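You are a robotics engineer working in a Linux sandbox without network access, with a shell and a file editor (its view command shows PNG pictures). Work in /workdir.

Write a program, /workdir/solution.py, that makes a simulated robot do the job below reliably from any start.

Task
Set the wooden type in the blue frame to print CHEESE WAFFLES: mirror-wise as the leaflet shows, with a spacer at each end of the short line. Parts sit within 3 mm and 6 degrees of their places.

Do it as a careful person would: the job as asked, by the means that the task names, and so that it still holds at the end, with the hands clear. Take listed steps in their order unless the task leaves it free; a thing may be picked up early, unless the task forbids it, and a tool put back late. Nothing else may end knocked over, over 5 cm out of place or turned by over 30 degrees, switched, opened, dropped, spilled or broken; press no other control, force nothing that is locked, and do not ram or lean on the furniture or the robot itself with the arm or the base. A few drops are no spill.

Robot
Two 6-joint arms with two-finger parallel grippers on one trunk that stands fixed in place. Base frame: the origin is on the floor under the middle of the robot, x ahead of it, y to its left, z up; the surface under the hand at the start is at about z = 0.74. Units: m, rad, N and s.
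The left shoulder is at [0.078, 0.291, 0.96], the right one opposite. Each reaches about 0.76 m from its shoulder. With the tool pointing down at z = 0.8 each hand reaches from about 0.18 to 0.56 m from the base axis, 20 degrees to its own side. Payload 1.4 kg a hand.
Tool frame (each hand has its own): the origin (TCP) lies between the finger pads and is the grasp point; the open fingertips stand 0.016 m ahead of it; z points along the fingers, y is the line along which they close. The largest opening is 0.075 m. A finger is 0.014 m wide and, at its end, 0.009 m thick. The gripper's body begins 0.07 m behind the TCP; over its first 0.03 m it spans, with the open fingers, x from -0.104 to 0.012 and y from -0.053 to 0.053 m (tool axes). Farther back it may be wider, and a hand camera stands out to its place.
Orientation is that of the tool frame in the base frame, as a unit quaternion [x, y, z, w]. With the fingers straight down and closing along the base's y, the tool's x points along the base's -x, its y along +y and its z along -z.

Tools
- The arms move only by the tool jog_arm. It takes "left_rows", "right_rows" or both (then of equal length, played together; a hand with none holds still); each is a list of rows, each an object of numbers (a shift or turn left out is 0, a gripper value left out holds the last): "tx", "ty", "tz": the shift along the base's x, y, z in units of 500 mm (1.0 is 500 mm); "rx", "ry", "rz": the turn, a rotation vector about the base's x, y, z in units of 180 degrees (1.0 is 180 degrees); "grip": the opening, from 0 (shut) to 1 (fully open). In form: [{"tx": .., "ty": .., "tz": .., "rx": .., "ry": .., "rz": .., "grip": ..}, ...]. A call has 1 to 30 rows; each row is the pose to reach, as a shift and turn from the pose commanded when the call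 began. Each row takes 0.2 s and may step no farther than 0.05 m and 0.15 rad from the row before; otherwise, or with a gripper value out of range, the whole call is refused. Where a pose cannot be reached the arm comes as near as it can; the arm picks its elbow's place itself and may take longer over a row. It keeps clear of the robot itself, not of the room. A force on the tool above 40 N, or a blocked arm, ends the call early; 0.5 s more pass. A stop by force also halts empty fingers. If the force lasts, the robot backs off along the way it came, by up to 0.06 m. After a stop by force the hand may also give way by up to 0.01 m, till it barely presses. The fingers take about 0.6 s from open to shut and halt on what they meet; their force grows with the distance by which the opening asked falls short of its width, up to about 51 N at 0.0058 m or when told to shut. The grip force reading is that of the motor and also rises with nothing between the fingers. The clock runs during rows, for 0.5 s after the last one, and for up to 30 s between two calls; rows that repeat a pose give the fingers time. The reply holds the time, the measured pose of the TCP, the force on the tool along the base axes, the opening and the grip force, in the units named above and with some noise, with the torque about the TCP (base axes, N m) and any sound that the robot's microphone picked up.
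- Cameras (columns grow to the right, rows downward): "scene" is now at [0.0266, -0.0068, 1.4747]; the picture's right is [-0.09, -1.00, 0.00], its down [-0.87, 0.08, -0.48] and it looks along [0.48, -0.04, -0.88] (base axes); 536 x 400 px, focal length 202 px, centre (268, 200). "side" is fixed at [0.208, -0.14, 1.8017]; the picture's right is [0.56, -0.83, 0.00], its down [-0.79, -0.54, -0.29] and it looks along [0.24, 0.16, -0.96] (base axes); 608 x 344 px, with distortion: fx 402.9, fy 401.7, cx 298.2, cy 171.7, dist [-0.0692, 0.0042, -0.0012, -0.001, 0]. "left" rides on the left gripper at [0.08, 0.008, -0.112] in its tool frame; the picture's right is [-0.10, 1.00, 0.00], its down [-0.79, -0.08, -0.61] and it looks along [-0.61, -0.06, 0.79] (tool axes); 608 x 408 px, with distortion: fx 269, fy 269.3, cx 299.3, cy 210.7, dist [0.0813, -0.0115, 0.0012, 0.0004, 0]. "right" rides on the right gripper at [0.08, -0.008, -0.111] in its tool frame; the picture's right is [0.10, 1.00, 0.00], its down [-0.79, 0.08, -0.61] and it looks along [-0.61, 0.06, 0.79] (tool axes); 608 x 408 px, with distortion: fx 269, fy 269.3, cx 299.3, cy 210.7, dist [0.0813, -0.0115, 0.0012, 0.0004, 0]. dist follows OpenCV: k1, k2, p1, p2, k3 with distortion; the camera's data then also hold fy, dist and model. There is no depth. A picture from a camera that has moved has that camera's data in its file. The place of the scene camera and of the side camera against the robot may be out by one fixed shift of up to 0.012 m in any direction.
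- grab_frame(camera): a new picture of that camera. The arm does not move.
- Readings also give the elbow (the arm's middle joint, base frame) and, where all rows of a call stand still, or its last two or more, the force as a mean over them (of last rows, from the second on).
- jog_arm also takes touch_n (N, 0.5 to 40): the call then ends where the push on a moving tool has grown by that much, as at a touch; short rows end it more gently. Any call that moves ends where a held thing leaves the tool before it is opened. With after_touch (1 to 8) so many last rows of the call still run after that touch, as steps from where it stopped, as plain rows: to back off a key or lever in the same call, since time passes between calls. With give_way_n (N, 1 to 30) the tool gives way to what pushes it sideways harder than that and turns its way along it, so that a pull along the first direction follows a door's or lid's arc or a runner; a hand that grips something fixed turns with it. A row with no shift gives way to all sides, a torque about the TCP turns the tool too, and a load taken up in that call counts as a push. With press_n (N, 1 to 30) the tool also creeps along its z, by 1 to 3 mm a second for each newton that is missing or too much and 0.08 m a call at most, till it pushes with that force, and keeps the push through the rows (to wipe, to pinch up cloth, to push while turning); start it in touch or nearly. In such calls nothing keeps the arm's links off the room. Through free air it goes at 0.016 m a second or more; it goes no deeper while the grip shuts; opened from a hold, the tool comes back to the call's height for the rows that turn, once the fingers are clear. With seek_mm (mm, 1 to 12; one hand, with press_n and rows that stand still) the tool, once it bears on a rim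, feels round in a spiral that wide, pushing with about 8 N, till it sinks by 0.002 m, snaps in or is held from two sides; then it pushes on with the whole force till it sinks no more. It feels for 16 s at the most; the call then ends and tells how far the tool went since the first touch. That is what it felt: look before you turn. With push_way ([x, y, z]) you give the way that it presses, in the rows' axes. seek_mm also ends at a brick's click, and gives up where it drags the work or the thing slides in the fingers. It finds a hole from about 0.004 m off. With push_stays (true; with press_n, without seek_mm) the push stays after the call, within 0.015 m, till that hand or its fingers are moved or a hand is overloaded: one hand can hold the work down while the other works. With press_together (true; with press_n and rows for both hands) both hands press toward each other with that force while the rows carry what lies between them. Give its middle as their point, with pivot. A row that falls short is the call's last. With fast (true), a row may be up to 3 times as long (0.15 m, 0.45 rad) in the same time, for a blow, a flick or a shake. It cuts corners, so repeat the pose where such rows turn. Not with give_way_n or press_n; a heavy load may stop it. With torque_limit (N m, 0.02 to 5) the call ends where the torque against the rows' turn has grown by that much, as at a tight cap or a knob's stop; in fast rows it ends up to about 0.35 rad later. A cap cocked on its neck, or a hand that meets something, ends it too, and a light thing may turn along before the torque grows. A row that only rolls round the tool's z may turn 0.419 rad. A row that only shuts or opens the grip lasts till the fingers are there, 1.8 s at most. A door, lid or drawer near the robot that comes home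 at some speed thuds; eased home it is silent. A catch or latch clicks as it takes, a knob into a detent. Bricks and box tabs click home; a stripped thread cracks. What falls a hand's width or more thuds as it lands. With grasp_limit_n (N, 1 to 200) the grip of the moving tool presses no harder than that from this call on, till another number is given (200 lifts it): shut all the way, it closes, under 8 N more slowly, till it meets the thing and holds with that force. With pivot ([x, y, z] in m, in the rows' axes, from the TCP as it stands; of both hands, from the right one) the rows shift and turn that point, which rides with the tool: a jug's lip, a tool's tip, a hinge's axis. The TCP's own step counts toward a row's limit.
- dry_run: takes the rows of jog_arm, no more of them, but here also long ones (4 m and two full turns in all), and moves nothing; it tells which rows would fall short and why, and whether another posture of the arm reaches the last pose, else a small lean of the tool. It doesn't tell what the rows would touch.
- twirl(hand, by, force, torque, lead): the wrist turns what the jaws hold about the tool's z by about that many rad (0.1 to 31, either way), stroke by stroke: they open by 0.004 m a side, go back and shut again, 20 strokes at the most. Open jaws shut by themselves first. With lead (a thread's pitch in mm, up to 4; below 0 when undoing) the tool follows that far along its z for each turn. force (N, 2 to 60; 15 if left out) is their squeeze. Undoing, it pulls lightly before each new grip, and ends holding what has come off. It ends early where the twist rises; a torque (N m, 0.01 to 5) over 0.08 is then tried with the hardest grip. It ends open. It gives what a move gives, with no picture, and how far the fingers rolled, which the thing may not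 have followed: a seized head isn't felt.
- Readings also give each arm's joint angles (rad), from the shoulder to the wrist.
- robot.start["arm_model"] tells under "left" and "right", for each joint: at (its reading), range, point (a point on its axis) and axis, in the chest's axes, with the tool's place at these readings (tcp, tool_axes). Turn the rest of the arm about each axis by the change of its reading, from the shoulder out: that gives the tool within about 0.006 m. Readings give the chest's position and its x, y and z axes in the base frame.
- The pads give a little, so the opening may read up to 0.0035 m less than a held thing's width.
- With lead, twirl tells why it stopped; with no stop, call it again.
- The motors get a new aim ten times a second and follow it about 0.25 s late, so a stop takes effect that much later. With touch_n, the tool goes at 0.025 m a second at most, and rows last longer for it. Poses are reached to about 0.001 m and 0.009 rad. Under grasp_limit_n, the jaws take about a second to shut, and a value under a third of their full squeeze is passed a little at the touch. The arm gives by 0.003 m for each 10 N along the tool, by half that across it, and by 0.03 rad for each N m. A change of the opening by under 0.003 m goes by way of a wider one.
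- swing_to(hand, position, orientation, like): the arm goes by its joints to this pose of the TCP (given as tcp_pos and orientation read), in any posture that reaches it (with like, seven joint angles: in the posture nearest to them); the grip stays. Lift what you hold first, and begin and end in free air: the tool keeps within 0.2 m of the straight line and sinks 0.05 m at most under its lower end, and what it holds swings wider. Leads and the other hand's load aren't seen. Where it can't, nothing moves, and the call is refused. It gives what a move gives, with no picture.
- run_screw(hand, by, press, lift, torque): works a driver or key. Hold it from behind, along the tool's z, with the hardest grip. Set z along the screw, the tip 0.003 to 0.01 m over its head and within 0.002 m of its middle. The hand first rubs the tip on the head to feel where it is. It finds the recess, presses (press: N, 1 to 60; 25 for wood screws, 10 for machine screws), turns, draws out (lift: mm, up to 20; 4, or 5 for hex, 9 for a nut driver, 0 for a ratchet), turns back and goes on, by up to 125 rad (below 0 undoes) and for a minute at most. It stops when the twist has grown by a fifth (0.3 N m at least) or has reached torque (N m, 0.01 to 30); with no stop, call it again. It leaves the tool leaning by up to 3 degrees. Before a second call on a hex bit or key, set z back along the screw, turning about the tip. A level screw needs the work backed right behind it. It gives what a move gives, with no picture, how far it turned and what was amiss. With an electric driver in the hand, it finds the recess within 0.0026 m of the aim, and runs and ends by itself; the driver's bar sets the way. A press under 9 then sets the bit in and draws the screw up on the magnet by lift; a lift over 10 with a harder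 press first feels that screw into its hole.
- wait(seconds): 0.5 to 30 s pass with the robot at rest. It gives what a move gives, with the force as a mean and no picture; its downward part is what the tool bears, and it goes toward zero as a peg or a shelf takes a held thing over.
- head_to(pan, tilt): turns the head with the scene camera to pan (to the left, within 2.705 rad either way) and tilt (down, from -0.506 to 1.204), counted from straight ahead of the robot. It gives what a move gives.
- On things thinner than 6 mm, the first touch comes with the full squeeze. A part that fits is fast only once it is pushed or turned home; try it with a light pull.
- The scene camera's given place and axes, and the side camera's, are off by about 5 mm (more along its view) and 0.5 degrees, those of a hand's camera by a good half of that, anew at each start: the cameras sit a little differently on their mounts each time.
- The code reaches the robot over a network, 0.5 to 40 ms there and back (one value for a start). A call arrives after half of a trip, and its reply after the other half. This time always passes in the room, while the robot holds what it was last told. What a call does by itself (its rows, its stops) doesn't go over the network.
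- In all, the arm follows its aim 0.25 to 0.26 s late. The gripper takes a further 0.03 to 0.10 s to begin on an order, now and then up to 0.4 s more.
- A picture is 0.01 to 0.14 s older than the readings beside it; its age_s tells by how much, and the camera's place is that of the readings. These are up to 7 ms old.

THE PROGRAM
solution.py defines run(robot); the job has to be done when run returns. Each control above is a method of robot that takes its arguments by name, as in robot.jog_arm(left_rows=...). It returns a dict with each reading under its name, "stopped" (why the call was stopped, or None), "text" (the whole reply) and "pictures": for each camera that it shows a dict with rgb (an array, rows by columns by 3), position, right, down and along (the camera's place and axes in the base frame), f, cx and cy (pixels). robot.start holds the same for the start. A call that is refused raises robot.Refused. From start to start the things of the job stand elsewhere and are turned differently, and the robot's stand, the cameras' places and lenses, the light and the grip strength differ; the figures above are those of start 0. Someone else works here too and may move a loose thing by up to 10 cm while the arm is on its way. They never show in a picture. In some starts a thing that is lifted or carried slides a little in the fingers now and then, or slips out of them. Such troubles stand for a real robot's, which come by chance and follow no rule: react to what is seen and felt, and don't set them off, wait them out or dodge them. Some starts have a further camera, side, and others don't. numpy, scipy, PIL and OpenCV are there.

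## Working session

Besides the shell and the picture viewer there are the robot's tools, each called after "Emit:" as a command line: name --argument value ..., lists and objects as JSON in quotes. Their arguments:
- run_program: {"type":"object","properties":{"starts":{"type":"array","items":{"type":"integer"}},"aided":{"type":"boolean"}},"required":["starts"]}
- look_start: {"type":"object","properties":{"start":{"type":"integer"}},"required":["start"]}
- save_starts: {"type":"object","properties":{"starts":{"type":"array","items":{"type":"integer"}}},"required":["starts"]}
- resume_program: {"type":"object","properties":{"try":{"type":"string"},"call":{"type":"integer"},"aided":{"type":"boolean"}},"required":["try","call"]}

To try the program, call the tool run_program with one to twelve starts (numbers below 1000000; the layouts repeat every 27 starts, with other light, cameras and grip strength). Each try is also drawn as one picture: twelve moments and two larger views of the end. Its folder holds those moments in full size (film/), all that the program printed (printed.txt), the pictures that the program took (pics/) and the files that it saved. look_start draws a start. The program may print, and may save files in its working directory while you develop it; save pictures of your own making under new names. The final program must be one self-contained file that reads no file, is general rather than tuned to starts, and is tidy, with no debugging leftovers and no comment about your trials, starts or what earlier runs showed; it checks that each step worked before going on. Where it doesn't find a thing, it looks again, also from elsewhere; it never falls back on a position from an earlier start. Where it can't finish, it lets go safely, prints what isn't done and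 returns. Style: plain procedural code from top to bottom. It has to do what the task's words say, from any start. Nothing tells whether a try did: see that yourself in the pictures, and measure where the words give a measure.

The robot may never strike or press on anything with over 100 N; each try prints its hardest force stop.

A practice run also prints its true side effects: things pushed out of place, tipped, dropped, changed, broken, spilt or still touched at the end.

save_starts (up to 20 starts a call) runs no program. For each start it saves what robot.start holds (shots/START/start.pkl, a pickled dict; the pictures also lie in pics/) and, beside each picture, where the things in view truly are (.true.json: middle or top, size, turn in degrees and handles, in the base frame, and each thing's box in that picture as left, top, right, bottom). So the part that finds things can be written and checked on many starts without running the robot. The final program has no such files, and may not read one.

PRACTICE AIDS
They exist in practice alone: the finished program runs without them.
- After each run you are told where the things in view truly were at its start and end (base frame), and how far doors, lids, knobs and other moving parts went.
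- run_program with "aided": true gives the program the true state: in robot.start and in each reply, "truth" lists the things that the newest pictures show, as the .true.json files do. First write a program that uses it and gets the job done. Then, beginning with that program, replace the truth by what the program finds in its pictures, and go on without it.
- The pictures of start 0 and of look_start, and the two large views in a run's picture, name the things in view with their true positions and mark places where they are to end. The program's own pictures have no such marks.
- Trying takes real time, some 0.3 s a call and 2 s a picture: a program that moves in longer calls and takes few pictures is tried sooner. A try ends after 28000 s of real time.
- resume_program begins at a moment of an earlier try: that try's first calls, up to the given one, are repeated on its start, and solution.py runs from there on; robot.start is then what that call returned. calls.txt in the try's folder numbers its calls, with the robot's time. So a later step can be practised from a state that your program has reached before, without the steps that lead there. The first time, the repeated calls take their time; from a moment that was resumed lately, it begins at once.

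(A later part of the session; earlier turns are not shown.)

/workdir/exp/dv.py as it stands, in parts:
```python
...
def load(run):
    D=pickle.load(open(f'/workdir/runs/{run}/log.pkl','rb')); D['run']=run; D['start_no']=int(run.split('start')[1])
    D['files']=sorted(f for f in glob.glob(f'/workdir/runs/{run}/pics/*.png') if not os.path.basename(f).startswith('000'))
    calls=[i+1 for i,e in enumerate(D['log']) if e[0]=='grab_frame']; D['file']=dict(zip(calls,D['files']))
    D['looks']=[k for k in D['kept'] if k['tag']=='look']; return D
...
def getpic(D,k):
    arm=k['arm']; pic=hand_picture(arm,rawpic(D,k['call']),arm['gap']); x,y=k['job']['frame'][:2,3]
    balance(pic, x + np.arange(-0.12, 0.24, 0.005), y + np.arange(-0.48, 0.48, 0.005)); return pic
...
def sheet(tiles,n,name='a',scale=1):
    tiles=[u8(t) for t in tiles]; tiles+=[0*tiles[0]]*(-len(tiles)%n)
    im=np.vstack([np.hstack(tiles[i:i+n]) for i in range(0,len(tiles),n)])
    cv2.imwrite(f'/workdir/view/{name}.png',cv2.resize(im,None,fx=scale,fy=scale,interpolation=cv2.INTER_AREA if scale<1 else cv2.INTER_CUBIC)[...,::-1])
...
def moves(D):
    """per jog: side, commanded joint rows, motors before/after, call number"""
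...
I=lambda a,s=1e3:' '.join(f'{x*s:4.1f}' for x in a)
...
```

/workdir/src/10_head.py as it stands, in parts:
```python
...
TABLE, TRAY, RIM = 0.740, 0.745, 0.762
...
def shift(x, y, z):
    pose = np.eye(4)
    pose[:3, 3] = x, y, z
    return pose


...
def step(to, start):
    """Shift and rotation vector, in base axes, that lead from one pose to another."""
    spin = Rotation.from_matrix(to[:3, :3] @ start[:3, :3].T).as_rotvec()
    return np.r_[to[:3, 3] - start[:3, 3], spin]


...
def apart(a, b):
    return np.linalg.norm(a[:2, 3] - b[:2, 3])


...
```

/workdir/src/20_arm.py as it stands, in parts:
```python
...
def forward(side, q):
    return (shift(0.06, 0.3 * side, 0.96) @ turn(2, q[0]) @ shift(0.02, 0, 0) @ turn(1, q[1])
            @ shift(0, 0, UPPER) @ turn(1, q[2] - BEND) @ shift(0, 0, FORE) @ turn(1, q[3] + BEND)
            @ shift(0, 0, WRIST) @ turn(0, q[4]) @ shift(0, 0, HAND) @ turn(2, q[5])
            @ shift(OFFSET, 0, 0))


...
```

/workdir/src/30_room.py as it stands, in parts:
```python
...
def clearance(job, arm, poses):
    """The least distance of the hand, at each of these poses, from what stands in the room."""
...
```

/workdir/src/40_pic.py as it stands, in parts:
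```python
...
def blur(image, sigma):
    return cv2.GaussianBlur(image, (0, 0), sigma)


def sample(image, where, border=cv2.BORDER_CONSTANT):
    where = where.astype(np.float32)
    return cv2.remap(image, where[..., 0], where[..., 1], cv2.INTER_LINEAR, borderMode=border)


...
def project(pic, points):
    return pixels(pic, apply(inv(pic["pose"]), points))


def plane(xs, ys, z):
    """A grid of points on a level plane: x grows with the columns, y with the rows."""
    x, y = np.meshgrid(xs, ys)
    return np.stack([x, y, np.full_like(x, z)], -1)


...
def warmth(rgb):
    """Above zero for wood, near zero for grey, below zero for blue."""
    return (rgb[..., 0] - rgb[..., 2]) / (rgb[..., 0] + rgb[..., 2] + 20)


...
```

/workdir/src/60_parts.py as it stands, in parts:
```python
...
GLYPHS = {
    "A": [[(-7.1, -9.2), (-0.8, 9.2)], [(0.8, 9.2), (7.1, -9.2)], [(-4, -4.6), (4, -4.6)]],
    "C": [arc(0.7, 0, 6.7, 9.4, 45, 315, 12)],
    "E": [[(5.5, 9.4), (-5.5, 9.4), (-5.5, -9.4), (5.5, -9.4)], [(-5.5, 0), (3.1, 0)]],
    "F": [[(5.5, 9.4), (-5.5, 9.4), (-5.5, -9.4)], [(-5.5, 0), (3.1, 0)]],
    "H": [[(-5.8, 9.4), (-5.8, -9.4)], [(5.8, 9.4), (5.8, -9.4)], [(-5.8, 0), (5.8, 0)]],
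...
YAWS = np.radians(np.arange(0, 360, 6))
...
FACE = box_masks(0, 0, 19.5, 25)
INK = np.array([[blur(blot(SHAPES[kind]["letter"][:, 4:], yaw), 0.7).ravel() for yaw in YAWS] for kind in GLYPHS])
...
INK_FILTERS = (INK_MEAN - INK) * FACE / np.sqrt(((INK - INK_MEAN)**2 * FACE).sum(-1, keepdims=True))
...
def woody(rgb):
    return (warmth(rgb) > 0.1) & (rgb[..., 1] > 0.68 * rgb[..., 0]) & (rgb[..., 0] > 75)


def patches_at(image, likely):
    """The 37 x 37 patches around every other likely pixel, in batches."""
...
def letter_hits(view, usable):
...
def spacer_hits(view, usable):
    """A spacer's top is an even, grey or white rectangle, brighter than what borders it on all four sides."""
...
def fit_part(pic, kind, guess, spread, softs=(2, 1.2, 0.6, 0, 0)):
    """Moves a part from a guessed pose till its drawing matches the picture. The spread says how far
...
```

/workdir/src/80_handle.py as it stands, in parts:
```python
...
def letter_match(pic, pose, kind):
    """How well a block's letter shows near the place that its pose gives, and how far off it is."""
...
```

Emit:
run_program --starts '[0,1,5,8,9,13,17,24]' --aided true

```text
start 0: the program ran to its end; ended at 901 s after 502 calls; force stops 1, the hardest at 41 N; side effects: none; picture: runs/015_start0/film.png
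truly, at the start (base frame, m): type frame middle [0.381, -0.034, 0.751], turned 95.0 degrees; letter c block middle [0.538, -0.233, 0.752], turned 70.0 degrees; letter h block middle [0.544, -0.376, 0.752], turned -35.0 degrees; letter e block middle [0.28, 0.204, 0.752], turned 179.0 degrees; letter e block middle [0.375, -0.265, 0.757], turned 109.0 degrees; letter s block middle [0.487, -0.134, 0.752], turned -71.0 degrees; letter e block middle [0.577, 0.172, 0.752], turned -176.0 degrees; letter w block middle [0.281, 0.0, 0.752], turned 74.0 degrees; letter a block middle [0.507, 0.03, 0.752], turned -62.0 degrees; letter f block middle [0.327, -0.249, 0.757], turned -84.0 degrees; letter f block middle [0.322, 0.31, 0.752], turned 3.0 degrees; letter l block middle [0.543, -0.168, 0.752], turned -62.0 degrees; letter e block middle [0.598, 0.232, 0.752], turned 172.0 degrees; letter s block middle [0.499, -0.026, 0.752], turned -162.0 degrees; metal spacer middle [0.288, -0.082, 0.75], turned -156.0 degrees; metal spacer middle [0.319, 0.147, 0.755], turned -3.0 degrees
truly, at the end (base frame, m): type frame middle [0.381, -0.034, 0.751], turned 95.0 degrees; letter c block middle [0.412, -0.087, 0.764], turned -85.0 degrees; letter h block middle [0.411, -0.065, 0.764], turned 95.0 degrees; letter e block middle [0.336, 0.18, 0.756], turned 159.0 degrees; letter e block middle [0.409, -0.043, 0.764], turned -85.0 degrees; letter s block middle [0.405, 0.0, 0.764], turned 95.0 degrees; letter e block middle [0.406, -0.022, 0.764], turned -85.0 degrees; letter w block middle [0.36, -0.103, 0.764], turned -85.0 degrees; letter a block middle [0.358, -0.081, 0.764], turned -85.0 degrees; letter f block middle [0.354, -0.037, 0.764], turned -85.0 degrees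; letter f block middle [0.356, -0.059, 0.764], turned -85.0 degrees; letter l block middle [0.352, -0.015, 0.764], turned -85.0 degrees; letter e block middle [0.403, 0.022, 0.764], turned -85.0 degrees; letter s block middle [0.499, -0.026, 0.752], turned -162.0 degrees; metal spacer middle [0.414, -0.104, 0.762], turned -85.0 degrees; metal spacer middle [0.401, 0.039, 0.762], turned -85.0 degrees
_CHEESE_WAFFL??

start 1: the program ran to its end; ended at 982 s after 533 calls; force stops 0; side effects: none; picture: runs/015_start1/film.png
truly, at the start (base frame, m): type frame middle [0.438, -0.107, 0.751], turned -91.0 degrees; letter c block middle [0.601, -0.115, 0.752], turned 33.0 degrees; letter h block middle [0.557, -0.497, 0.752], turned -24.0 degrees; letter e block middle [0.327, 0.054, 0.752], turned 80.0 degrees; letter e block middle [0.473, -0.488, 0.752], turned 37.0 degrees; letter s block middle [0.445, -0.326, 0.757], turned -4.0 degrees; letter e block middle [0.547, 0.013, 0.752], turned -101.0 degrees; letter w block middle [0.607, 0.214, 0.752], turned -145.0 degrees; letter a block middle [0.468, 0.318, 0.752], turned 179.0 degrees; letter f block middle [0.345, -0.469, 0.752], turned 57.0 degrees; letter f block middle [0.597, 0.108, 0.752], turned 8.0 degrees; letter l block middle [0.649, -0.31, 0.752], turned -35.0 degrees; letter e block middle [0.547, -0.197, 0.752], turned 41.0 degrees; letter s block middle [0.623, -0.171, 0.752], turned 158.0 degrees; metal spacer middle [0.341, -0.194, 0.75], turned -153.0 degrees; metal spacer middle [0.417, 0.081, 0.755], turned 174.0 degrees
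truly, at the end (base frame, m): type frame middle [0.438, -0.107, 0.751], turned -91.0 degrees; letter c block middle [0.464, -0.164, 0.764], turned -91.0 degrees; letter h block middle [0.465, -0.142, 0.764], turned 89.0 degrees; letter e block middle [0.466, -0.054, 0.764], turned -91.0 degrees; letter e block middle [0.465, -0.12, 0.764], turned -91.0 degrees; letter s block middle [0.466, -0.076, 0.764], turned 89.0 degrees; letter e block middle [0.411, -0.064, 0.764], turned -91.0 degrees; letter w block middle [0.41, -0.174, 0.764], turned -91.0 degrees; letter a block middle [0.41, -0.152, 0.764], turned -91.0 degrees; letter f block middle [0.41, -0.13, 0.764], turned -91.0 degrees; letter f block middle [0.411, -0.108, 0.764], turned -91.0 degrees; letter l block middle [0.411, -0.086, 0.764], turned -91.0 degrees; letter e block middle [0.465, -0.098, 0.764], turned -91.0 degrees; letter s block middle [0.412, -0.041, 0.764], turned 89.0 degrees; metal spacer middle [0.464, -0.18, 0.762], turned 89.0 degrees; metal spacer middle [0.466, -0.037, 0.762], turned 89.0 degrees
_CHEESE?WAFFLES

start 5: the program ran to its end; ended at 748 s after 414 calls; force stops 0; side effects: none; picture: runs/015_start5/film.png
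truly, at the start (base frame, m): type frame middle [0.317, 0.001, 0.751], turned -55.0 degrees; letter c block middle [0.497, -0.07, 0.752], turned 66.0 degrees; letter h block middle [0.505, -0.156, 0.752], turned 1.0 degrees; letter e block middle [0.494, 0.088, 0.752], turned -8.0 degrees; letter e block middle [0.217, -0.256, 0.752], turned -97.0 degrees; letter s block middle [0.314, -0.261, 0.757], turned -168.0 degrees; letter e block middle [0.469, 0.029, 0.752], turned -174.0 degrees; letter w block middle [0.212, 0.205, 0.752], turned 10.0 degrees; letter a block middle [0.477, 0.216, 0.752], turned 85.0 degrees; letter f block middle [0.401, -0.262, 0.757], turned -142.0 degrees; letter f block middle [0.356, 0.389, 0.752], turned -66.0 degrees; letter l block middle [0.353, -0.175, 0.757], turned -68.0 degrees; letter e block middle [0.248, 0.364, 0.752], turned 157.0 degrees; letter s block middle [0.523, -0.289, 0.752], turned -152.0 degrees; metal spacer middle [0.279, -0.19, 0.755], turned 35.0 degrees; metal spacer middle [0.512, 0.361, 0.75], turned 129.0 degrees
truly, at the end (base frame, m): type frame middle [0.317, 0.001, 0.751], turned -55.0 degrees; letter c block middle [0.371, -0.03, 0.764], turned -55.0 degrees; letter h block middle [0.358, -0.012, 0.764], turned -55.0 degrees; letter e block middle [0.346, 0.006, 0.764], turned -55.0 degrees; letter e block middle [0.217, -0.256, 0.752], turned -97.0 degrees; letter s block middle [0.321, 0.043, 0.764], turned -55.0 degrees; letter e block middle [0.334, 0.025, 0.764], turned -55.0 degrees; letter w block middle [0.212, 0.205, 0.752], turned 10.0 degrees; letter a block middle [0.477, 0.216, 0.752], turned 85.0 degrees; letter f block middle [0.401, -0.262, 0.757], turned -142.0 degrees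; letter f block middle [0.356, 0.389, 0.752], turned -66.0 degrees; letter l block middle [0.353, -0.175, 0.757], turned -68.0 degrees; letter e block middle [0.308, 0.062, 0.764], turned -56.0 degrees; letter s block middle [0.523, -0.289, 0.752], turned -152.0 degrees; metal spacer middle [0.381, -0.043, 0.762], turned -55.0 degrees; metal spacer middle [0.512, 0.361, 0.75], turned 129.0 degrees
_CHEESE????????

start 8: the program ran to its end; ended at 663 s after 385 calls; force stops 0; side effects: none; picture: runs/015_start8/film.png
truly, at the start (base frame, m): type frame middle [0.338, 0.05, 0.751], turned -90.0 degrees; letter c block middle [0.332, -0.343, 0.752], turned -171.0 degrees; letter h block middle [0.313, -0.17, 0.757], turned 120.0 degrees; letter e block middle [0.473, 0.33, 0.752], turned 56.0 degrees; letter e block middle [0.469, -0.014, 0.752], turned 102.0 degrees; letter s block middle [0.393, -0.356, 0.752], turned -157.0 degrees; letter e block middle [0.479, 0.418, 0.752], turned -174.0 degrees; letter w block middle [0.245, 0.161, 0.752], turned -132.0 degrees; letter a block middle [0.519, 0.218, 0.752], turned -144.0 degrees; letter f block middle [0.229, -0.071, 0.752], turned -171.0 degrees; letter f block middle [0.475, 0.078, 0.752], turned -61.0 degrees; letter l block middle [0.564, -0.228, 0.752], turned 114.0 degrees; letter e block middle [0.468, 0.139, 0.752], turned -26.0 degrees; letter s block middle [0.482, -0.081, 0.752], turned 96.0 degrees; metal spacer middle [0.313, -0.125, 0.755], turned -121.0 degrees; metal spacer middle [0.414, 0.336, 0.755], turned -22.0 degrees
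truly, at the end (base frame, m): type frame middle [0.338, 0.05, 0.751], turned -90.0 degrees; letter c block middle [0.365, -0.006, 0.764], turned -90.0 degrees; letter h block middle [0.365, 0.016, 0.764], turned -90.0 degrees; letter e block middle [0.365, 0.06, 0.764], turned -90.0 degrees; letter e block middle [0.365, 0.104, 0.764], turned -90.0 degrees; letter s block middle [0.365, 0.082, 0.764], turned -90.0 degrees; letter e block middle [0.479, 0.418, 0.752], turned -174.0 degrees; letter w block middle [0.245, 0.161, 0.752], turned -132.0 degrees; letter a block middle [0.519, 0.218, 0.752], turned -144.0 degrees; letter f block middle [0.229, -0.071, 0.752], turned -171.0 degrees; letter f block middle [0.475, 0.078, 0.752], turned -61.0 degrees; letter l block middle [0.564, -0.228, 0.752], turned 114.0 degrees; letter e block middle [0.365, 0.038, 0.764], turned -90.0 degrees; letter s block middle [0.482, -0.081, 0.752], turned 96.0 degrees; metal spacer middle [0.365, 0.122, 0.762], turned -90.0 degrees; metal spacer middle [0.365, -0.023, 0.762], turned -90.0 degrees
?CHEESE_???????

start 9: the program ran to its end; ended at 631 s after 348 calls; force stops 0; side effects: none; picture: runs/015_start9/film.png
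truly, at the start (base frame, m): type frame middle [0.486, -0.06, 0.751], turned -87.0 degrees; letter c block middle [0.642, -0.007, 0.752], turned -135.0 degrees; letter h block middle [0.612, -0.457, 0.752], turned -178.0 degrees; letter e block middle [0.395, -0.059, 0.752], turned 179.0 degrees; letter e block middle [0.39, -0.161, 0.752], turned -32.0 degrees; letter s block middle [0.57, -0.416, 0.752], turned 79.0 degrees; letter e block middle [0.455, 0.34, 0.752], turned 133.0 degrees; letter w block middle [0.385, 0.021, 0.752], turned 117.0 degrees; letter a block middle [0.666, 0.111, 0.752], turned -6.0 degrees; letter f block middle [0.51, -0.226, 0.757], turned -35.0 degrees; letter f block middle [0.564, 0.324, 0.752], turned -129.0 degrees; letter l block middle [0.608, -0.116, 0.752], turned -10.0 degrees; letter e block middle [0.381, 0.209, 0.752], turned -178.0 degrees; letter s block middle [0.517, -0.282, 0.757], turned -21.0 degrees; metal spacer middle [0.449, -0.273, 0.755], turned -156.0 degrees; metal spacer middle [0.675, 0.217, 0.75], turned -82.0 degrees
truly, at the end (base frame, m): type frame middle [0.486, -0.06, 0.751], turned -87.0 degrees; letter c block middle [0.516, -0.114, 0.764], turned -87.0 degrees; letter h block middle [0.514, -0.092, 0.764], turned -87.0 degrees; letter e block middle [0.513, -0.07, 0.764], turned -87.0 degrees; letter e block middle [0.512, -0.048, 0.764], turned -87.0 degrees; letter s block middle [0.57, -0.416, 0.752], turned 79.0 degrees; letter e block middle [0.455, 0.34, 0.752], turned 133.0 degrees; letter w block middle [0.385, 0.021, 0.752], turned 117.0 degrees; letter a block middle [0.666, 0.111, 0.752], turned -6.0 degrees; letter f block middle [0.51, -0.226, 0.757], turned -35.0 degrees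; letter f block middle [0.564, 0.324, 0.752], turned -129.0 degrees; letter l block middle [0.608, -0.116, 0.752], turned -10.0 degrees; letter e block middle [0.381, 0.209, 0.752], turned -178.0 degrees; letter s block middle [0.511, -0.026, 0.764], turned 94.0 degrees; metal spacer middle [0.516, -0.131, 0.762], turned 93.0 degrees; metal spacer middle [0.675, 0.217, 0.75], turned -82.0 degrees
_CHEES?????????

start 13: the program ran to its end; ended at 897 s after 499 calls; force stops 0; side effects: none; picture: runs/015_start13/film.png
truly, at the start (base frame, m): type frame middle [0.438, 0.039, 0.751], turned -91.0 degrees; letter c block middle [0.599, -0.334, 0.752], turned 2.0 degrees; letter h block middle [0.605, -0.04, 0.752], turned 131.0 degrees; letter e block middle [0.441, 0.354, 0.752], turned 172.0 degrees; letter e block middle [0.396, -0.19, 0.757], turned 47.0 degrees; letter s block middle [0.488, -0.406, 0.752], turned -14.0 degrees; letter e block middle [0.337, 0.088, 0.752], turned -73.0 degrees; letter w block middle [0.562, 0.412, 0.752], turned -148.0 degrees; letter a block middle [0.426, 0.199, 0.757], turned 176.0 degrees; letter f block middle [0.606, -0.226, 0.752], turned 144.0 degrees; letter f block middle [0.342, 0.022, 0.752], turned -161.0 degrees; letter l block middle [0.543, 0.046, 0.752], turned -150.0 degrees; letter e block middle [0.322, 0.18, 0.752], turned 37.0 degrees; letter s block middle [0.611, 0.103, 0.752], turned 29.0 degrees; metal spacer middle [0.477, -0.224, 0.755], turned -47.0 degrees; metal spacer middle [0.628, 0.247, 0.75], turned 93.0 degrees
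truly, at the end (base frame, m): type frame middle [0.438, 0.038, 0.751], turned -91.0 degrees; letter c block middle [0.464, -0.018, 0.764], turned -91.0 degrees; letter h block middle [0.465, 0.004, 0.764], turned 89.0 degrees; letter e block middle [0.467, 0.092, 0.764], turned -91.0 degrees; letter e block middle [0.412, 0.082, 0.764], turned -91.0 degrees; letter s block middle [0.466, 0.07, 0.764], turned 89.0 degrees; letter e block middle [0.465, 0.048, 0.764], turned -91.0 degrees; letter w block middle [0.41, -0.028, 0.764], turned -91.0 degrees; letter a block middle [0.41, -0.006, 0.764], turned -91.0 degrees; letter f block middle [0.411, 0.038, 0.768], turned -91.0 degrees; letter f block middle [0.411, 0.016, 0.764], turned -91.0 degrees; letter l block middle [0.412, 0.06, 0.764], turned -91.0 degrees; letter e block middle [0.465, 0.026, 0.764], turned -91.0 degrees; letter s block middle [0.413, 0.104, 0.764], turned -91.0 degrees; metal spacer middle [0.464, -0.035, 0.762], turned 89.0 degrees; metal spacer middle [0.466, 0.108, 0.762], turned -92.0 degrees
_CHEESE_WAF?LES

start 17: the program ran to its end; ended at 1079 s after 589 calls; force stops 3, the hardest at 40 N; side effects: none; picture: runs/015_start17/film.png
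truly, at the start (base frame, m): type frame middle [0.362, -0.188, 0.751], turned 82.0 degrees; letter c block middle [0.377, -0.379, 0.757], turned 82.0 degrees; letter h block middle [0.513, -0.236, 0.752], turned -117.0 degrees; letter e block middle [0.242, -0.175, 0.752], turned 140.0 degrees; letter e block middle [0.262, -0.533, 0.752], turned 131.0 degrees; letter s block middle [0.504, -0.116, 0.752], turned 167.0 degrees; letter e block middle [0.627, 0.14, 0.752], turned 3.0 degrees; letter w block middle [0.302, 0.034, 0.757], turned -120.0 degrees; letter a block middle [0.535, 0.153, 0.752], turned -140.0 degrees; letter f block middle [0.305, -0.36, 0.757], turned 84.0 degrees; letter f block middle [0.383, 0.095, 0.757], turned -129.0 degrees; letter l block middle [0.495, -0.477, 0.752], turned 114.0 degrees; letter e block middle [0.491, -0.015, 0.752], turned 130.0 degrees; letter s block middle [0.53, -0.355, 0.752], turned 68.0 degrees; metal spacer middle [0.262, -0.245, 0.75], turned -27.0 degrees; metal spacer middle [0.317, 0.256, 0.75], turned 41.0 degrees
truly, at the end (base frame, m): type frame middle [0.362, -0.188, 0.751], turned 82.0 degrees; letter c block middle [0.381, -0.247, 0.764], turned -98.0 degrees; letter h block middle [0.385, -0.226, 0.768], turned 82.0 degrees; letter e block middle [0.39, -0.182, 0.764], turned -98.0 degrees; letter e block middle [0.387, -0.204, 0.764], turned -98.0 degrees; letter s block middle [0.344, -0.12, 0.764], turned -98.0 degrees; letter e block middle [0.341, -0.142, 0.764], turned -98.0 degrees; letter w block middle [0.326, -0.251, 0.764], turned -98.0 degrees; letter a block middle [0.329, -0.229, 0.764], turned -98.0 degrees; letter f block middle [0.332, -0.207, 0.764], turned -98.0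 degrees; letter f block middle [0.335, -0.185, 0.764], turned -98.0 degrees; letter l block middle [0.338, -0.164, 0.764], turned -98.0 degrees; letter e block middle [0.396, -0.138, 0.764], turned -98.0 degrees; letter s block middle [0.393, -0.16, 0.764], turned -98.0 degrees; metal spacer middle [0.379, -0.264, 0.762], turned -98.0 degrees; metal spacer middle [0.399, -0.12, 0.762], turned -97.0 degrees
_CHEESE_WAFFLES

start 24: the program ran to its end; ended at 941 s after 471 calls; force stops 0; side effects: none; picture: runs/015_start24/film.png
truly, at the start (base frame, m): type frame middle [0.45, -0.137, 0.751], turned -151.0 degrees; letter c block middle [0.361, -0.518, 0.752], turned -170.0 degrees; letter h block middle [0.529, -0.383, 0.757], turned -167.0 degrees; letter e block middle [0.319, 0.007, 0.752], turned 23.0 degrees; letter e block middle [0.488, -0.451, 0.757], turned 160.0 degrees; letter s block middle [0.623, -0.372, 0.752], turned 130.0 degrees; letter e block middle [0.381, 0.261, 0.752], turned -32.0 degrees; letter w block middle [0.418, 0.04, 0.757], turned -7.0 degrees; letter a block middle [0.481, 0.229, 0.752], turned 101.0 degrees; letter f block middle [0.416, -0.504, 0.752], turned 109.0 degrees; letter f block middle [0.435, 0.246, 0.752], turned -2.0 degrees; letter l block middle [0.463, -0.366, 0.757], turned 120.0 degrees; letter e block middle [0.614, 0.238, 0.752], turned -79.0 degrees; letter s block middle [0.408, -0.389, 0.757], turned -96.0 degrees; metal spacer middle [0.442, -0.44, 0.755], turned -29.0 degrees; metal spacer middle [0.505, 0.065, 0.755], turned 97.0 degrees
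truly, at the end (base frame, m): type frame middle [0.45, -0.137, 0.751], turned -151.0 degrees; letter c block middle [0.414, -0.188, 0.764], turned -151.0 degrees; letter h block middle [0.433, -0.177, 0.764], turned -151.0 degrees; letter e block middle [0.471, -0.155, 0.764], turned -151.0 degrees; letter e block middle [0.452, -0.166, 0.764], turned -151.0 degrees; letter s block middle [0.623, -0.372, 0.752], turned 130.0 degrees; letter e block middle [0.51, -0.134, 0.764], turned -151.0 degrees; letter w block middle [0.418, 0.04, 0.757], turned -7.0 degrees; letter a block middle [0.481, 0.229, 0.752], turned 101.0 degrees; letter f block middle [0.416, -0.504, 0.752], turned 109.0 degrees; letter f block middle [0.435, 0.246, 0.752], turned -2.0 degrees; letter l block middle [0.463, -0.366, 0.757], turned 120.0 degrees; letter e block middle [0.614, 0.238, 0.752], turned -79.0 degrees; letter s block middle [0.491, -0.145, 0.764], turned 29.0 degrees; metal spacer middle [0.4, -0.196, 0.762], turned 29.0 degrees; metal spacer middle [0.505, 0.065, 0.755], turned 97.0 degrees
_CHEESE????????
```

```bash
cd /workdir
cat > exp/ev.py <<'E'
import sys,re,glob
for run in [r for a in sys.argv[1:] for r in sorted(glob.glob(f'/workdir/runs/{a}*'))]:
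    out=[]
    for l in open(run+'/notes.txt'):
        m=re.match(r'\[(\d+) (\d+)s\] +(.*)',l)
        if not m: continue
        c,t,x=m.groups(); w=x.split()
        if w[0]=='PLAN': out.append(f"{c}:{w[1]}{w[2][0]}{'' if w[3]=='True' else '*'}"+(f"({float(w[4]):.1f})" if float(w[4])>1.5 else ''))
        elif x.startswith('NOT IN'): out.append('!in')
        elif x.startswith('NOT SEATED'): out.append('!SEATED')
        elif x.startswith('not seen'): out.append('!seen')
        elif x.startswith('frame None'): out.append('!frame')
        elif w[0]=='map': out.append('map')
        elif w[0]=='blocked': out.append('!blocked')
        elif w[0]=='STOPPED': out.append(f'{c}:STOP[{" ".join(w[2:6])}]')
        elif w[0].isupper() and len(w[0])>3: out.append(f'{c}:{w[0]}')
        elif w[0]=='cpu': out.append(f'cpu{float(w[1]):.0f}')
    print(run.split('/')[-1],' '.join(out))
E
python3 exp/ev.py 015
```

```text
015_start0 map 72:_r 93:Cr 113:Hr 135:Er 155:El* 163:STOP[stopped in row 5] 171:El !seen map 179:El* 191:El 211:Sr 234:El* 247:El 269:_l 289:Wr* 302:Wr 328:Al 351:Fl 374:Fr 395:Lr map map cpu124
015_start1 map 68:_r 89:Cr 109:Hr 129:Er 149:Er 169:Sr 189:Er* !seen map 202:Er 224:_r !seen map 232:_l 255:Wl* 267:Wr 288:Al* 305:Ar 326:Fr 346:Fl 367:Lr !seen map 376:Lr*(1.6) 391:Lr 411:El* 424:El 444:Sr 447:Sr*(1.6) 461:Sr !in !in 485:Sr !in !in 509:Sr cpu80
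015_start13 map 68:_r 89:Cr* 101:Cr 121:Hr*(1.6) 134:Hr 154:El 175:El 195:Sr 217:El 238:_l*(1.7) 253:_l 273:Wl* 285:Wl 305:Al* 317:Al 337:Fr 359:Fr !in 390:Ll* 403:Ll 423:Er* 436:El 458:Sl*(1.5) 470:Sl !frame cpu75
015_start17 map 70:_r 91:Cr 111:Hr 133:Er 153:Er 173:Sr 193:El 196:El* 209:Er 212:Er !in 244:_l !in 278:Wr !seen map 292:Wr !seen map 306:Wr !seen map 320:Wr !seen map 332:Wr !seen map 346:Wr !seen map 360:Wr 382:Al* 394:STOP[stopped in row 1] 395:STOP[stopped in row 3] 396:STOP[stopped (left hand): the] 402:Ar !in !in 435:Ar 457:Fr 478:Fr 500:Lr 522:El*(1.8) !seen map 531:El !blocked 539:El 560:Sr cpu93
015_start24 map 72:_r 93:Cr 113:Hr !in !in 143:Hr 163:Er 183:El* 196:Er 217:Sr 237:El* 250:Er 271:_l*(1.5) !seen map 285:_l*(1.5) !seen map 299:_l*(1.5) !seen map 313:_l*(1.5) !seen map 327:_l*(1.5) !seen map 341:_l*(1.5) !seen map 355:_l*(1.5) !seen map 369:_l*(1.5) !seen map 383:_l*(1.5) !seen map 397:_l*(1.5) !seen map 411:_l*(1.5) !seen map 425:_l*(1.5) !seen map 439:_l*(1.5) !seen map 453:_l*(1.6) !seen map cpu137
015_start5 map 70:_r !in !in 98:_r 119:Cr 139:Hr 159:El 180:Er !seen map 194:Er !in !in 225:Er 245:Sr 265:El* 278:El 298:_l !seen map 306:_l !seen map 314:_l !seen map 322:_l !seen map 330:_l !seen map 338:_l !seen map 346:_l !seen map 354:_l !seen map 362:_l !seen map 370:_l !seen map 378:_l !seen map 386:_l !seen map 394:_l !seen map 402:_l !seen map cpu73
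015_start8 map 70:_l !in !in 94:_l 114:Cr 135:Hr 155:El 176:El 196:Sr 217:Er 237:_l 258:Wl !blocked 264:Wl !blocked 273:Wl(1.9) !blocked 282:Wl(2.7) !blocked 291:Wl(3.3) !blocked 300:Wl(4.0) !blocked 309:Wl(4.7) !blocked 318:Wl(5.4) !blocked 327:Wl(6.1) !blocked 336:Wl(6.8) !blocked 345:Wl(7.5) !blocked 354:Wl(8.2) !blocked 363:Wl(8.9) !blocked 372:Wl(9.7) !blocked cpu76
015_start9 map 70:_r 73:_r 93:Cr*(4.5) 105:Cr 125:Hr !in 157:Er !seen map 170:Er 191:Er 211:Sr 231:El* !seen map 240:El* !seen map 248:El* !seen map 256:El* !seen map 264:El* !seen map 272:El* !seen map 280:El* !seen map 288:El* !seen map 296:El* !seen map 304:El* !seen map 312:El* !seen map 320:El* !seen map 328:El* !seen map 336:El* !seen map cpu121
```

```bash
cd /workdir/exp; python3 - <<'E'
from dv import *
tiles=[]
for run,c0 in (('015_start17',278),('015_start24',271),('015_start5',298),('015_start9',231),('015_start8',258),('015_start8',273)):
    D=load(run); k=[k for k in D['looks'] if k['call']>c0][0]; pic=getpic(D,k); tiles.append(pic['rgb'])
    print(run,k['call'],[l.strip() for l in open(f'../runs/{run}/notes.txt') if l.startswith(f"[{k['call']} ")], pic['pose'][:3,3])
sheet(tiles,2)
E
grep -A12 "^\[258 " ../runs/015_start8/notes.txt | head -30
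```

```text
015_start17 281 ['[281 514s] not seen W [0.304 0.041 0.745]'] [ 0.27 -0.03  0.93]
015_start24 274 ['[274 490s] not seen _ [0.5026 0.0616 0.745 ]'] [0.5  0.17 0.92]
015_start5 300 ['[300 543s] not seen _ [0.5213 0.3618 0.74  ]'] [0.47 0.43 0.93]
015_start9 234 ['[234 415s] not seen E [0.3881 0.2152 0.745 ]'] [0.31 0.22 0.94]
015_start8 260 ['[260 465s]   seen 0.8326 0.93 [ -3.  -2.  -3. -13.]'] [0.35 0.25 0.89]
015_start8 275 ['[275 486s]   seen 0.8991 0.93 [-0.  1. -1. -1.]'] [0.35 0.24 0.9 ]
[258 463s]   in place _ 0.78 0.6 -0.0
[258 463s] PLAN W left True 0.4661 -24.0 0.0
[260 465s]   seen 0.8326 0.93 [ -3.  -2.  -3. -13.]
[261 467s]    settle [ 0.7 -1.5  1.8 -1.5 -3.5  0.3]
[262 468s]   blocked [  0.6  -0.3 -10.8  -1.5  -3.3   3. ]
[262 468s]   gripped 50.7 [  0.6  -0.3 -10.8  -1.5  -3.3   3. ]
[264 471s] PLAN W left True 1.3176 -24.0 0.0
[266 473s]   seen 0.896 0.93 [ 2. -1. -2.  0.]
[267 476s]    settle [  3.1  -1.4  -8.6  -6.  -11.3   2.3]
[268 477s]    settle [  3.8  -1.8  -7.5  -8.4 -15.7   2.3]
[269 478s]    settle [  4.2  -2.   -7.3  -8.9 -16.6   2.3]
[271 481s]   blocked [  4.6  -2.2  -8.   -8.  -14.9   2.3]
[271 481s]   gripped 50.7 [  4.6  -2.2  -8.   -8.  -14.9   2.3]
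[273 483s] PLAN W left True 1.9216 -24.0 0.0
```

View /workdir/view/a.png

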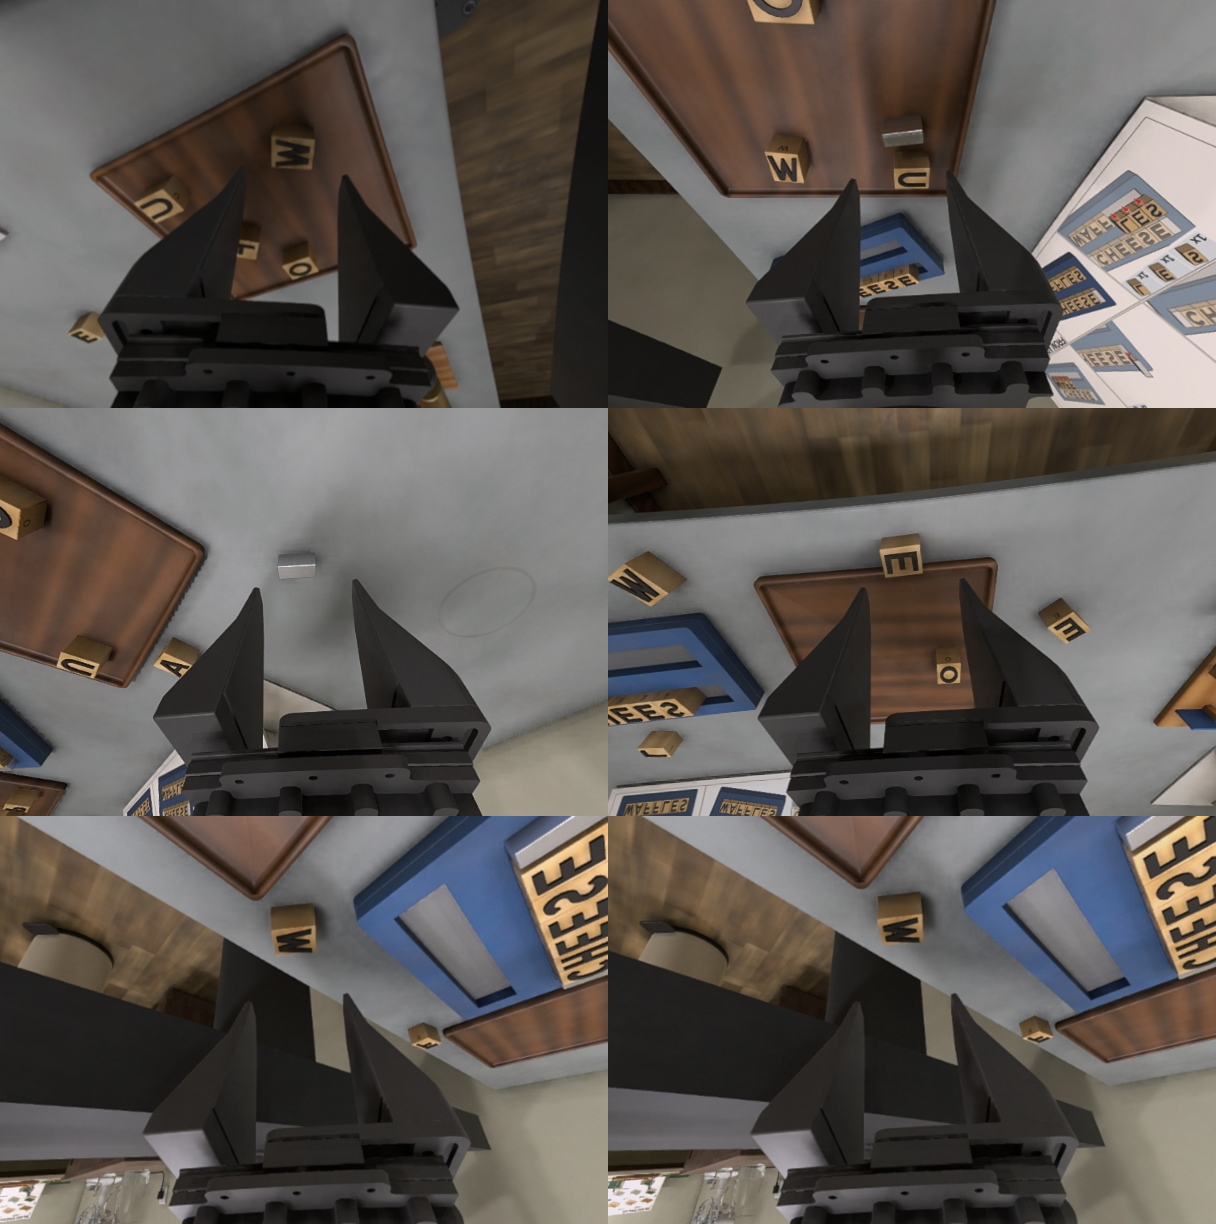

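```bash
cd /workdir/exp; python3 - <<'E'
from dv import *
import dv
tiles=[]
for run,c0,xy,kind in (('015_start17',278,(0.304,0.041),'W'),('015_start24',271,(0.5026,0.0616),'_'),('015_start5',298,(0.5213,0.3618),'_'),('015_start9',231,(0.3881,0.2152),'E')):
    D=load(run); k=[k for k in D['looks'] if k['call']>c0][0]; pic=getpic(D,k)
    xs,ys=(np.arange(c-.05,c+.05,.001) for c in xy); w=project(pic,plane(xs,ys,RIM+.002)); view=sample(pic['rgb'],w); fr=sample(pic['free'],w)
    tiles.append(view*(0.6+0.4*fr[...,None]))
    part=[p for p in k['job']['parts'] if p['kind']==kind and apart(p['pose'],shift(*xy,0))<.02][0]
    f=fit_part(pic,kind,part['pose'],(0.006,0.006,0.0001 if kind=='_' else .002,0.005,0.005,0.1),(4,3,2,1.2,.6,0,0))
    print(run,f['explained'],I(step(f['pose'],part['pose'])),f['palette'][[5,8]].round(), kind!='_' and letter_match(pic,f['pose'],kind), letter_hits(view,np.ones(view.shape[:2],bool))[:1],spacer_hits(view,np.ones(view.shape[:2],bool))[:1])
sheet(tiles,4,scale=3)
D=load('015_start8')
for m in moves(D):
    if 260<m['call']<272:
        k=[k for k in D['looks'] if k['call']==260][0]; arm=dict(k['arm'],motors=m['q1'])
        P=forward(1,m['q1']); C=forward(1,m['cmd'][-1])
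        print(m['call'],I(m['cmd'][-1]),'| q-cmd',I(m['q1']-m['cmd'][-1]),m['force'],'clear',I([clearance(k['job'],arm,P[None])[0],clearance(k['job'],arm,C[None])[0]]),P[:3,3],P[:3,2])
E
grep -n "26[2789]" ../runs/015_start8/calls.txt | head -5 | cut -c1-300
```

```text
015_start17 0.2647674778619349  2.6  1.1 -1.7  0.2 -0.3 -13.2 [[59. 46. 31.]
 [58. 46. 33.]] (0.86050093, -0.004, 0.0) [] []
015_start24 0.8511811556696391  1.2  1.0 -0.1 -8.2 -6.1 25.1 [[95. 89. 82.]
 [ 0.  0.  0.]] False [] []
015_start5 0.5599459662260619 -1.5 -1.2  0.0  9.0  4.2 -18.4 [[144. 140. 140.]
 [  0.   0.   0.]] False [] []
015_start9 0.32671251524634315  0.0  0.8 -4.0 -1.5 -0.2 -72.9 [[109.  89.  66.]
 [ 62.  52.  42.]] (0.74377656, 0.0, 0.008) [] []
261 -501.6 280.2 2420.5 619.3 445.0 1886.7 | q-cmd 11.6 -13.2 -10.5 14.7 -12.3 -13.7 [1.5 1.  3. ] clear  2.5 -1.4 [0.24 0.17 0.78] [-0.33 -0.3  -0.89]
262 -503.2 337.7 2436.5 541.9 431.2 1849.7 | q-cmd  9.2 -53.7 -24.5 72.1  1.6 19.3 [1.2 0.9 3.3] clear  2.7 -1.1 [0.24 0.17 0.78] [-0.33 -0.3  -0.89]
263 -503.2 337.7 2436.5 541.9 431.2 1849.7 | q-cmd  9.2 -53.7 -22.5 72.1  1.6 19.3 [1.8 0.9 3.2] clear  2.1 -1.1 [0.24 0.17 0.78] [-0.33 -0.3  -0.89]
264 -494.2 122.3 2332.5 819.3 431.2 1849.7 | q-cmd  2.2 -9.3 -7.5 40.7  1.6 19.3 [-0.8  0.2 -4.8] clear  4.4  6.8 [0.25 0.16 0.83] [-0.32 -0.3  -0.9 ]
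265 -492.2 155.8 2358.4 805.6 431.2 1849.7 | q-cmd  3.2 -42.8 -33.4 61.4  1.6 19.3 [ 0.8 -0.5  2.3] clear  4.1  1.6 [0.25 0.17 0.83] [-0.33 -0.3  -0.9 ]
267 -489.2 288.3 2418.5 618.9 431.2 1850.8 | q-cmd  0.2 -52.3 -30.5 77.1  1.6 17.2 [-0.1 -0.8  2.7] clear  3.5  0.8 [0.24 0.17 0.79] [-0.34 -0.29 -0.89]
268 -489.2 288.3 2418.5 618.9 431.2 1850.8 | q-cmd  0.2 -47.3 -30.5 77.1 -0.4 17.2 [-0.4 -0.6  3.1] clear  3.3  0.8 [0.24 0.17 0.79] [-0.34 -0.29 -0.89]
269 -489.2 288.3 2418.5 618.9 429.2 1850.8 | q-cmd  0.2 -47.3 -29.5 77.1  1.6 17.2 [ 0.6 -0.1  2.2] clear  3.0  0.9 [0.24 0.17 0.79] [-0.34 -0.29 -0.89]
270 -489.2 288.3 2418.5 618.9 429.2 1850.8 | q-cmd  0.2 -47.3 -27.5 77.1  1.6 17.2 [0.7 0.4 2.9] clear  2.5  0.9 [0.24 0.17 0.79] [-0.34 -0.29 -0.89]
271 -489.2 347.3 2436.0 541.3 429.2 1850.8 | q-cmd  0.2 -54.3 -24.0 76.7  3.6 17.2 [ 1.  -0.6  3.4] clear  2.4  0.4 [0.24 0.17 0.78] [-0.34 -0.29 -0.89]
148:148 262.7 s jog_arm
149:149 267.3 s jog_arm
150:150 268.9 s jog_arm
262:262 468.4 s jog_arm
267:267 475.6 s jog_arm
```

View /workdir/view/a.png

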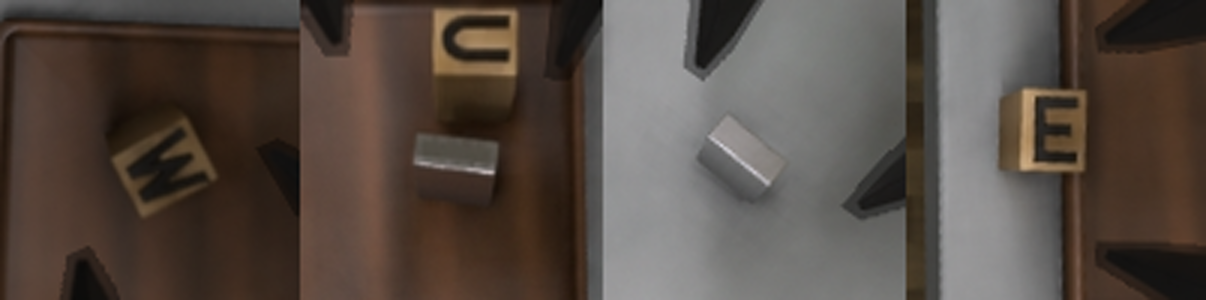

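```bash
cd /workdir/exp; python3 - <<'E'
from dv import *
for run,c0,xy,kind in (('015_start17',278,(0.304,0.041),'W'),('015_start9',231,(0.3881,0.2152),'E')):
    D=load(run); k=[k for k in D['looks'] if k['call']>c0][0]; pic=getpic(D,k)
    for dz in (-.01,-.005,0,.005):
        xs,ys=(np.arange(c-.04,c+.04,.001) for c in xy); w=project(pic,plane(xs,ys,RIM+.002+dz)); view=sample(pic['rgb'],w)
        rows,columns,patches=next(patches_at(view[...,0],np.ones(view.shape[:2],bool)))
        deviation = np.sqrt(np.maximum(patches**2 @ FACE.T - (patches @ FACE.T)**2, 0) + 60)
        scores = (patches @ INK_FILTERS.reshape(-1, 37 * 37).T).reshape(len(rows), -1, len(YAWS)) / deviation[:, None]
        i,kd,yaw=np.unravel_index(scores.argmax(),scores.shape)
        colours = view[rows[i] - 18:rows[i] + 19, columns[i] - 18:columns[i] + 19].reshape(-1, 3)
        ink, wood = (np.average(colours, 0, FACE[yaw] * part) for part in (INK[kd, yaw] > 0.7, INK[kd, yaw] < 0.1))
        print(run,dz,list(GLYPHS)[kd],scores.max().round(2),yaw*6,ink,wood,warmth(wood),cv2.blur(np.float32(woody(view)), (19, 19))[rows[i],columns[i]])
E
```

```text
015_start17 -0.01 W 0.8 240 [27.77 23.7  19.09] [80.45 63.4  43.68] 0.255133 0.16066483
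015_start17 -0.005 W 0.85 240 [27.06 23.09 18.7 ] [84.37 66.61 46.13] 0.2541226 0.1800554
015_start17 0 W 0.88 240 [27.7  23.48 18.76] [87.63 69.22 47.84] 0.25590444 0.1966759
015_start17 0.005 W 0.87 240 [28.85 24.37 19.23] [87.04 68.41 47.11] 0.2590027 0.20775624
015_start9 -0.01 E 0.83 180 [43.62 37.68 30.9 ] [124.6   98.06  67.47] 0.26938885 0.56786704
015_start9 -0.005 E 0.81 180 [47.85 41.06 33.4 ] [123.07  96.82  66.83] 0.2679175 0.54847646
015_start9 0 L 0.73 0 [56.2  48.72 43.12] [98.61 94.24 91.39] 0.034386586 0.07479224
015_start9 0.005 L 0.71 0 [57.85 48.89 42.36] [98.11 93.79 91.  ] 0.034035366 0.10526316
```

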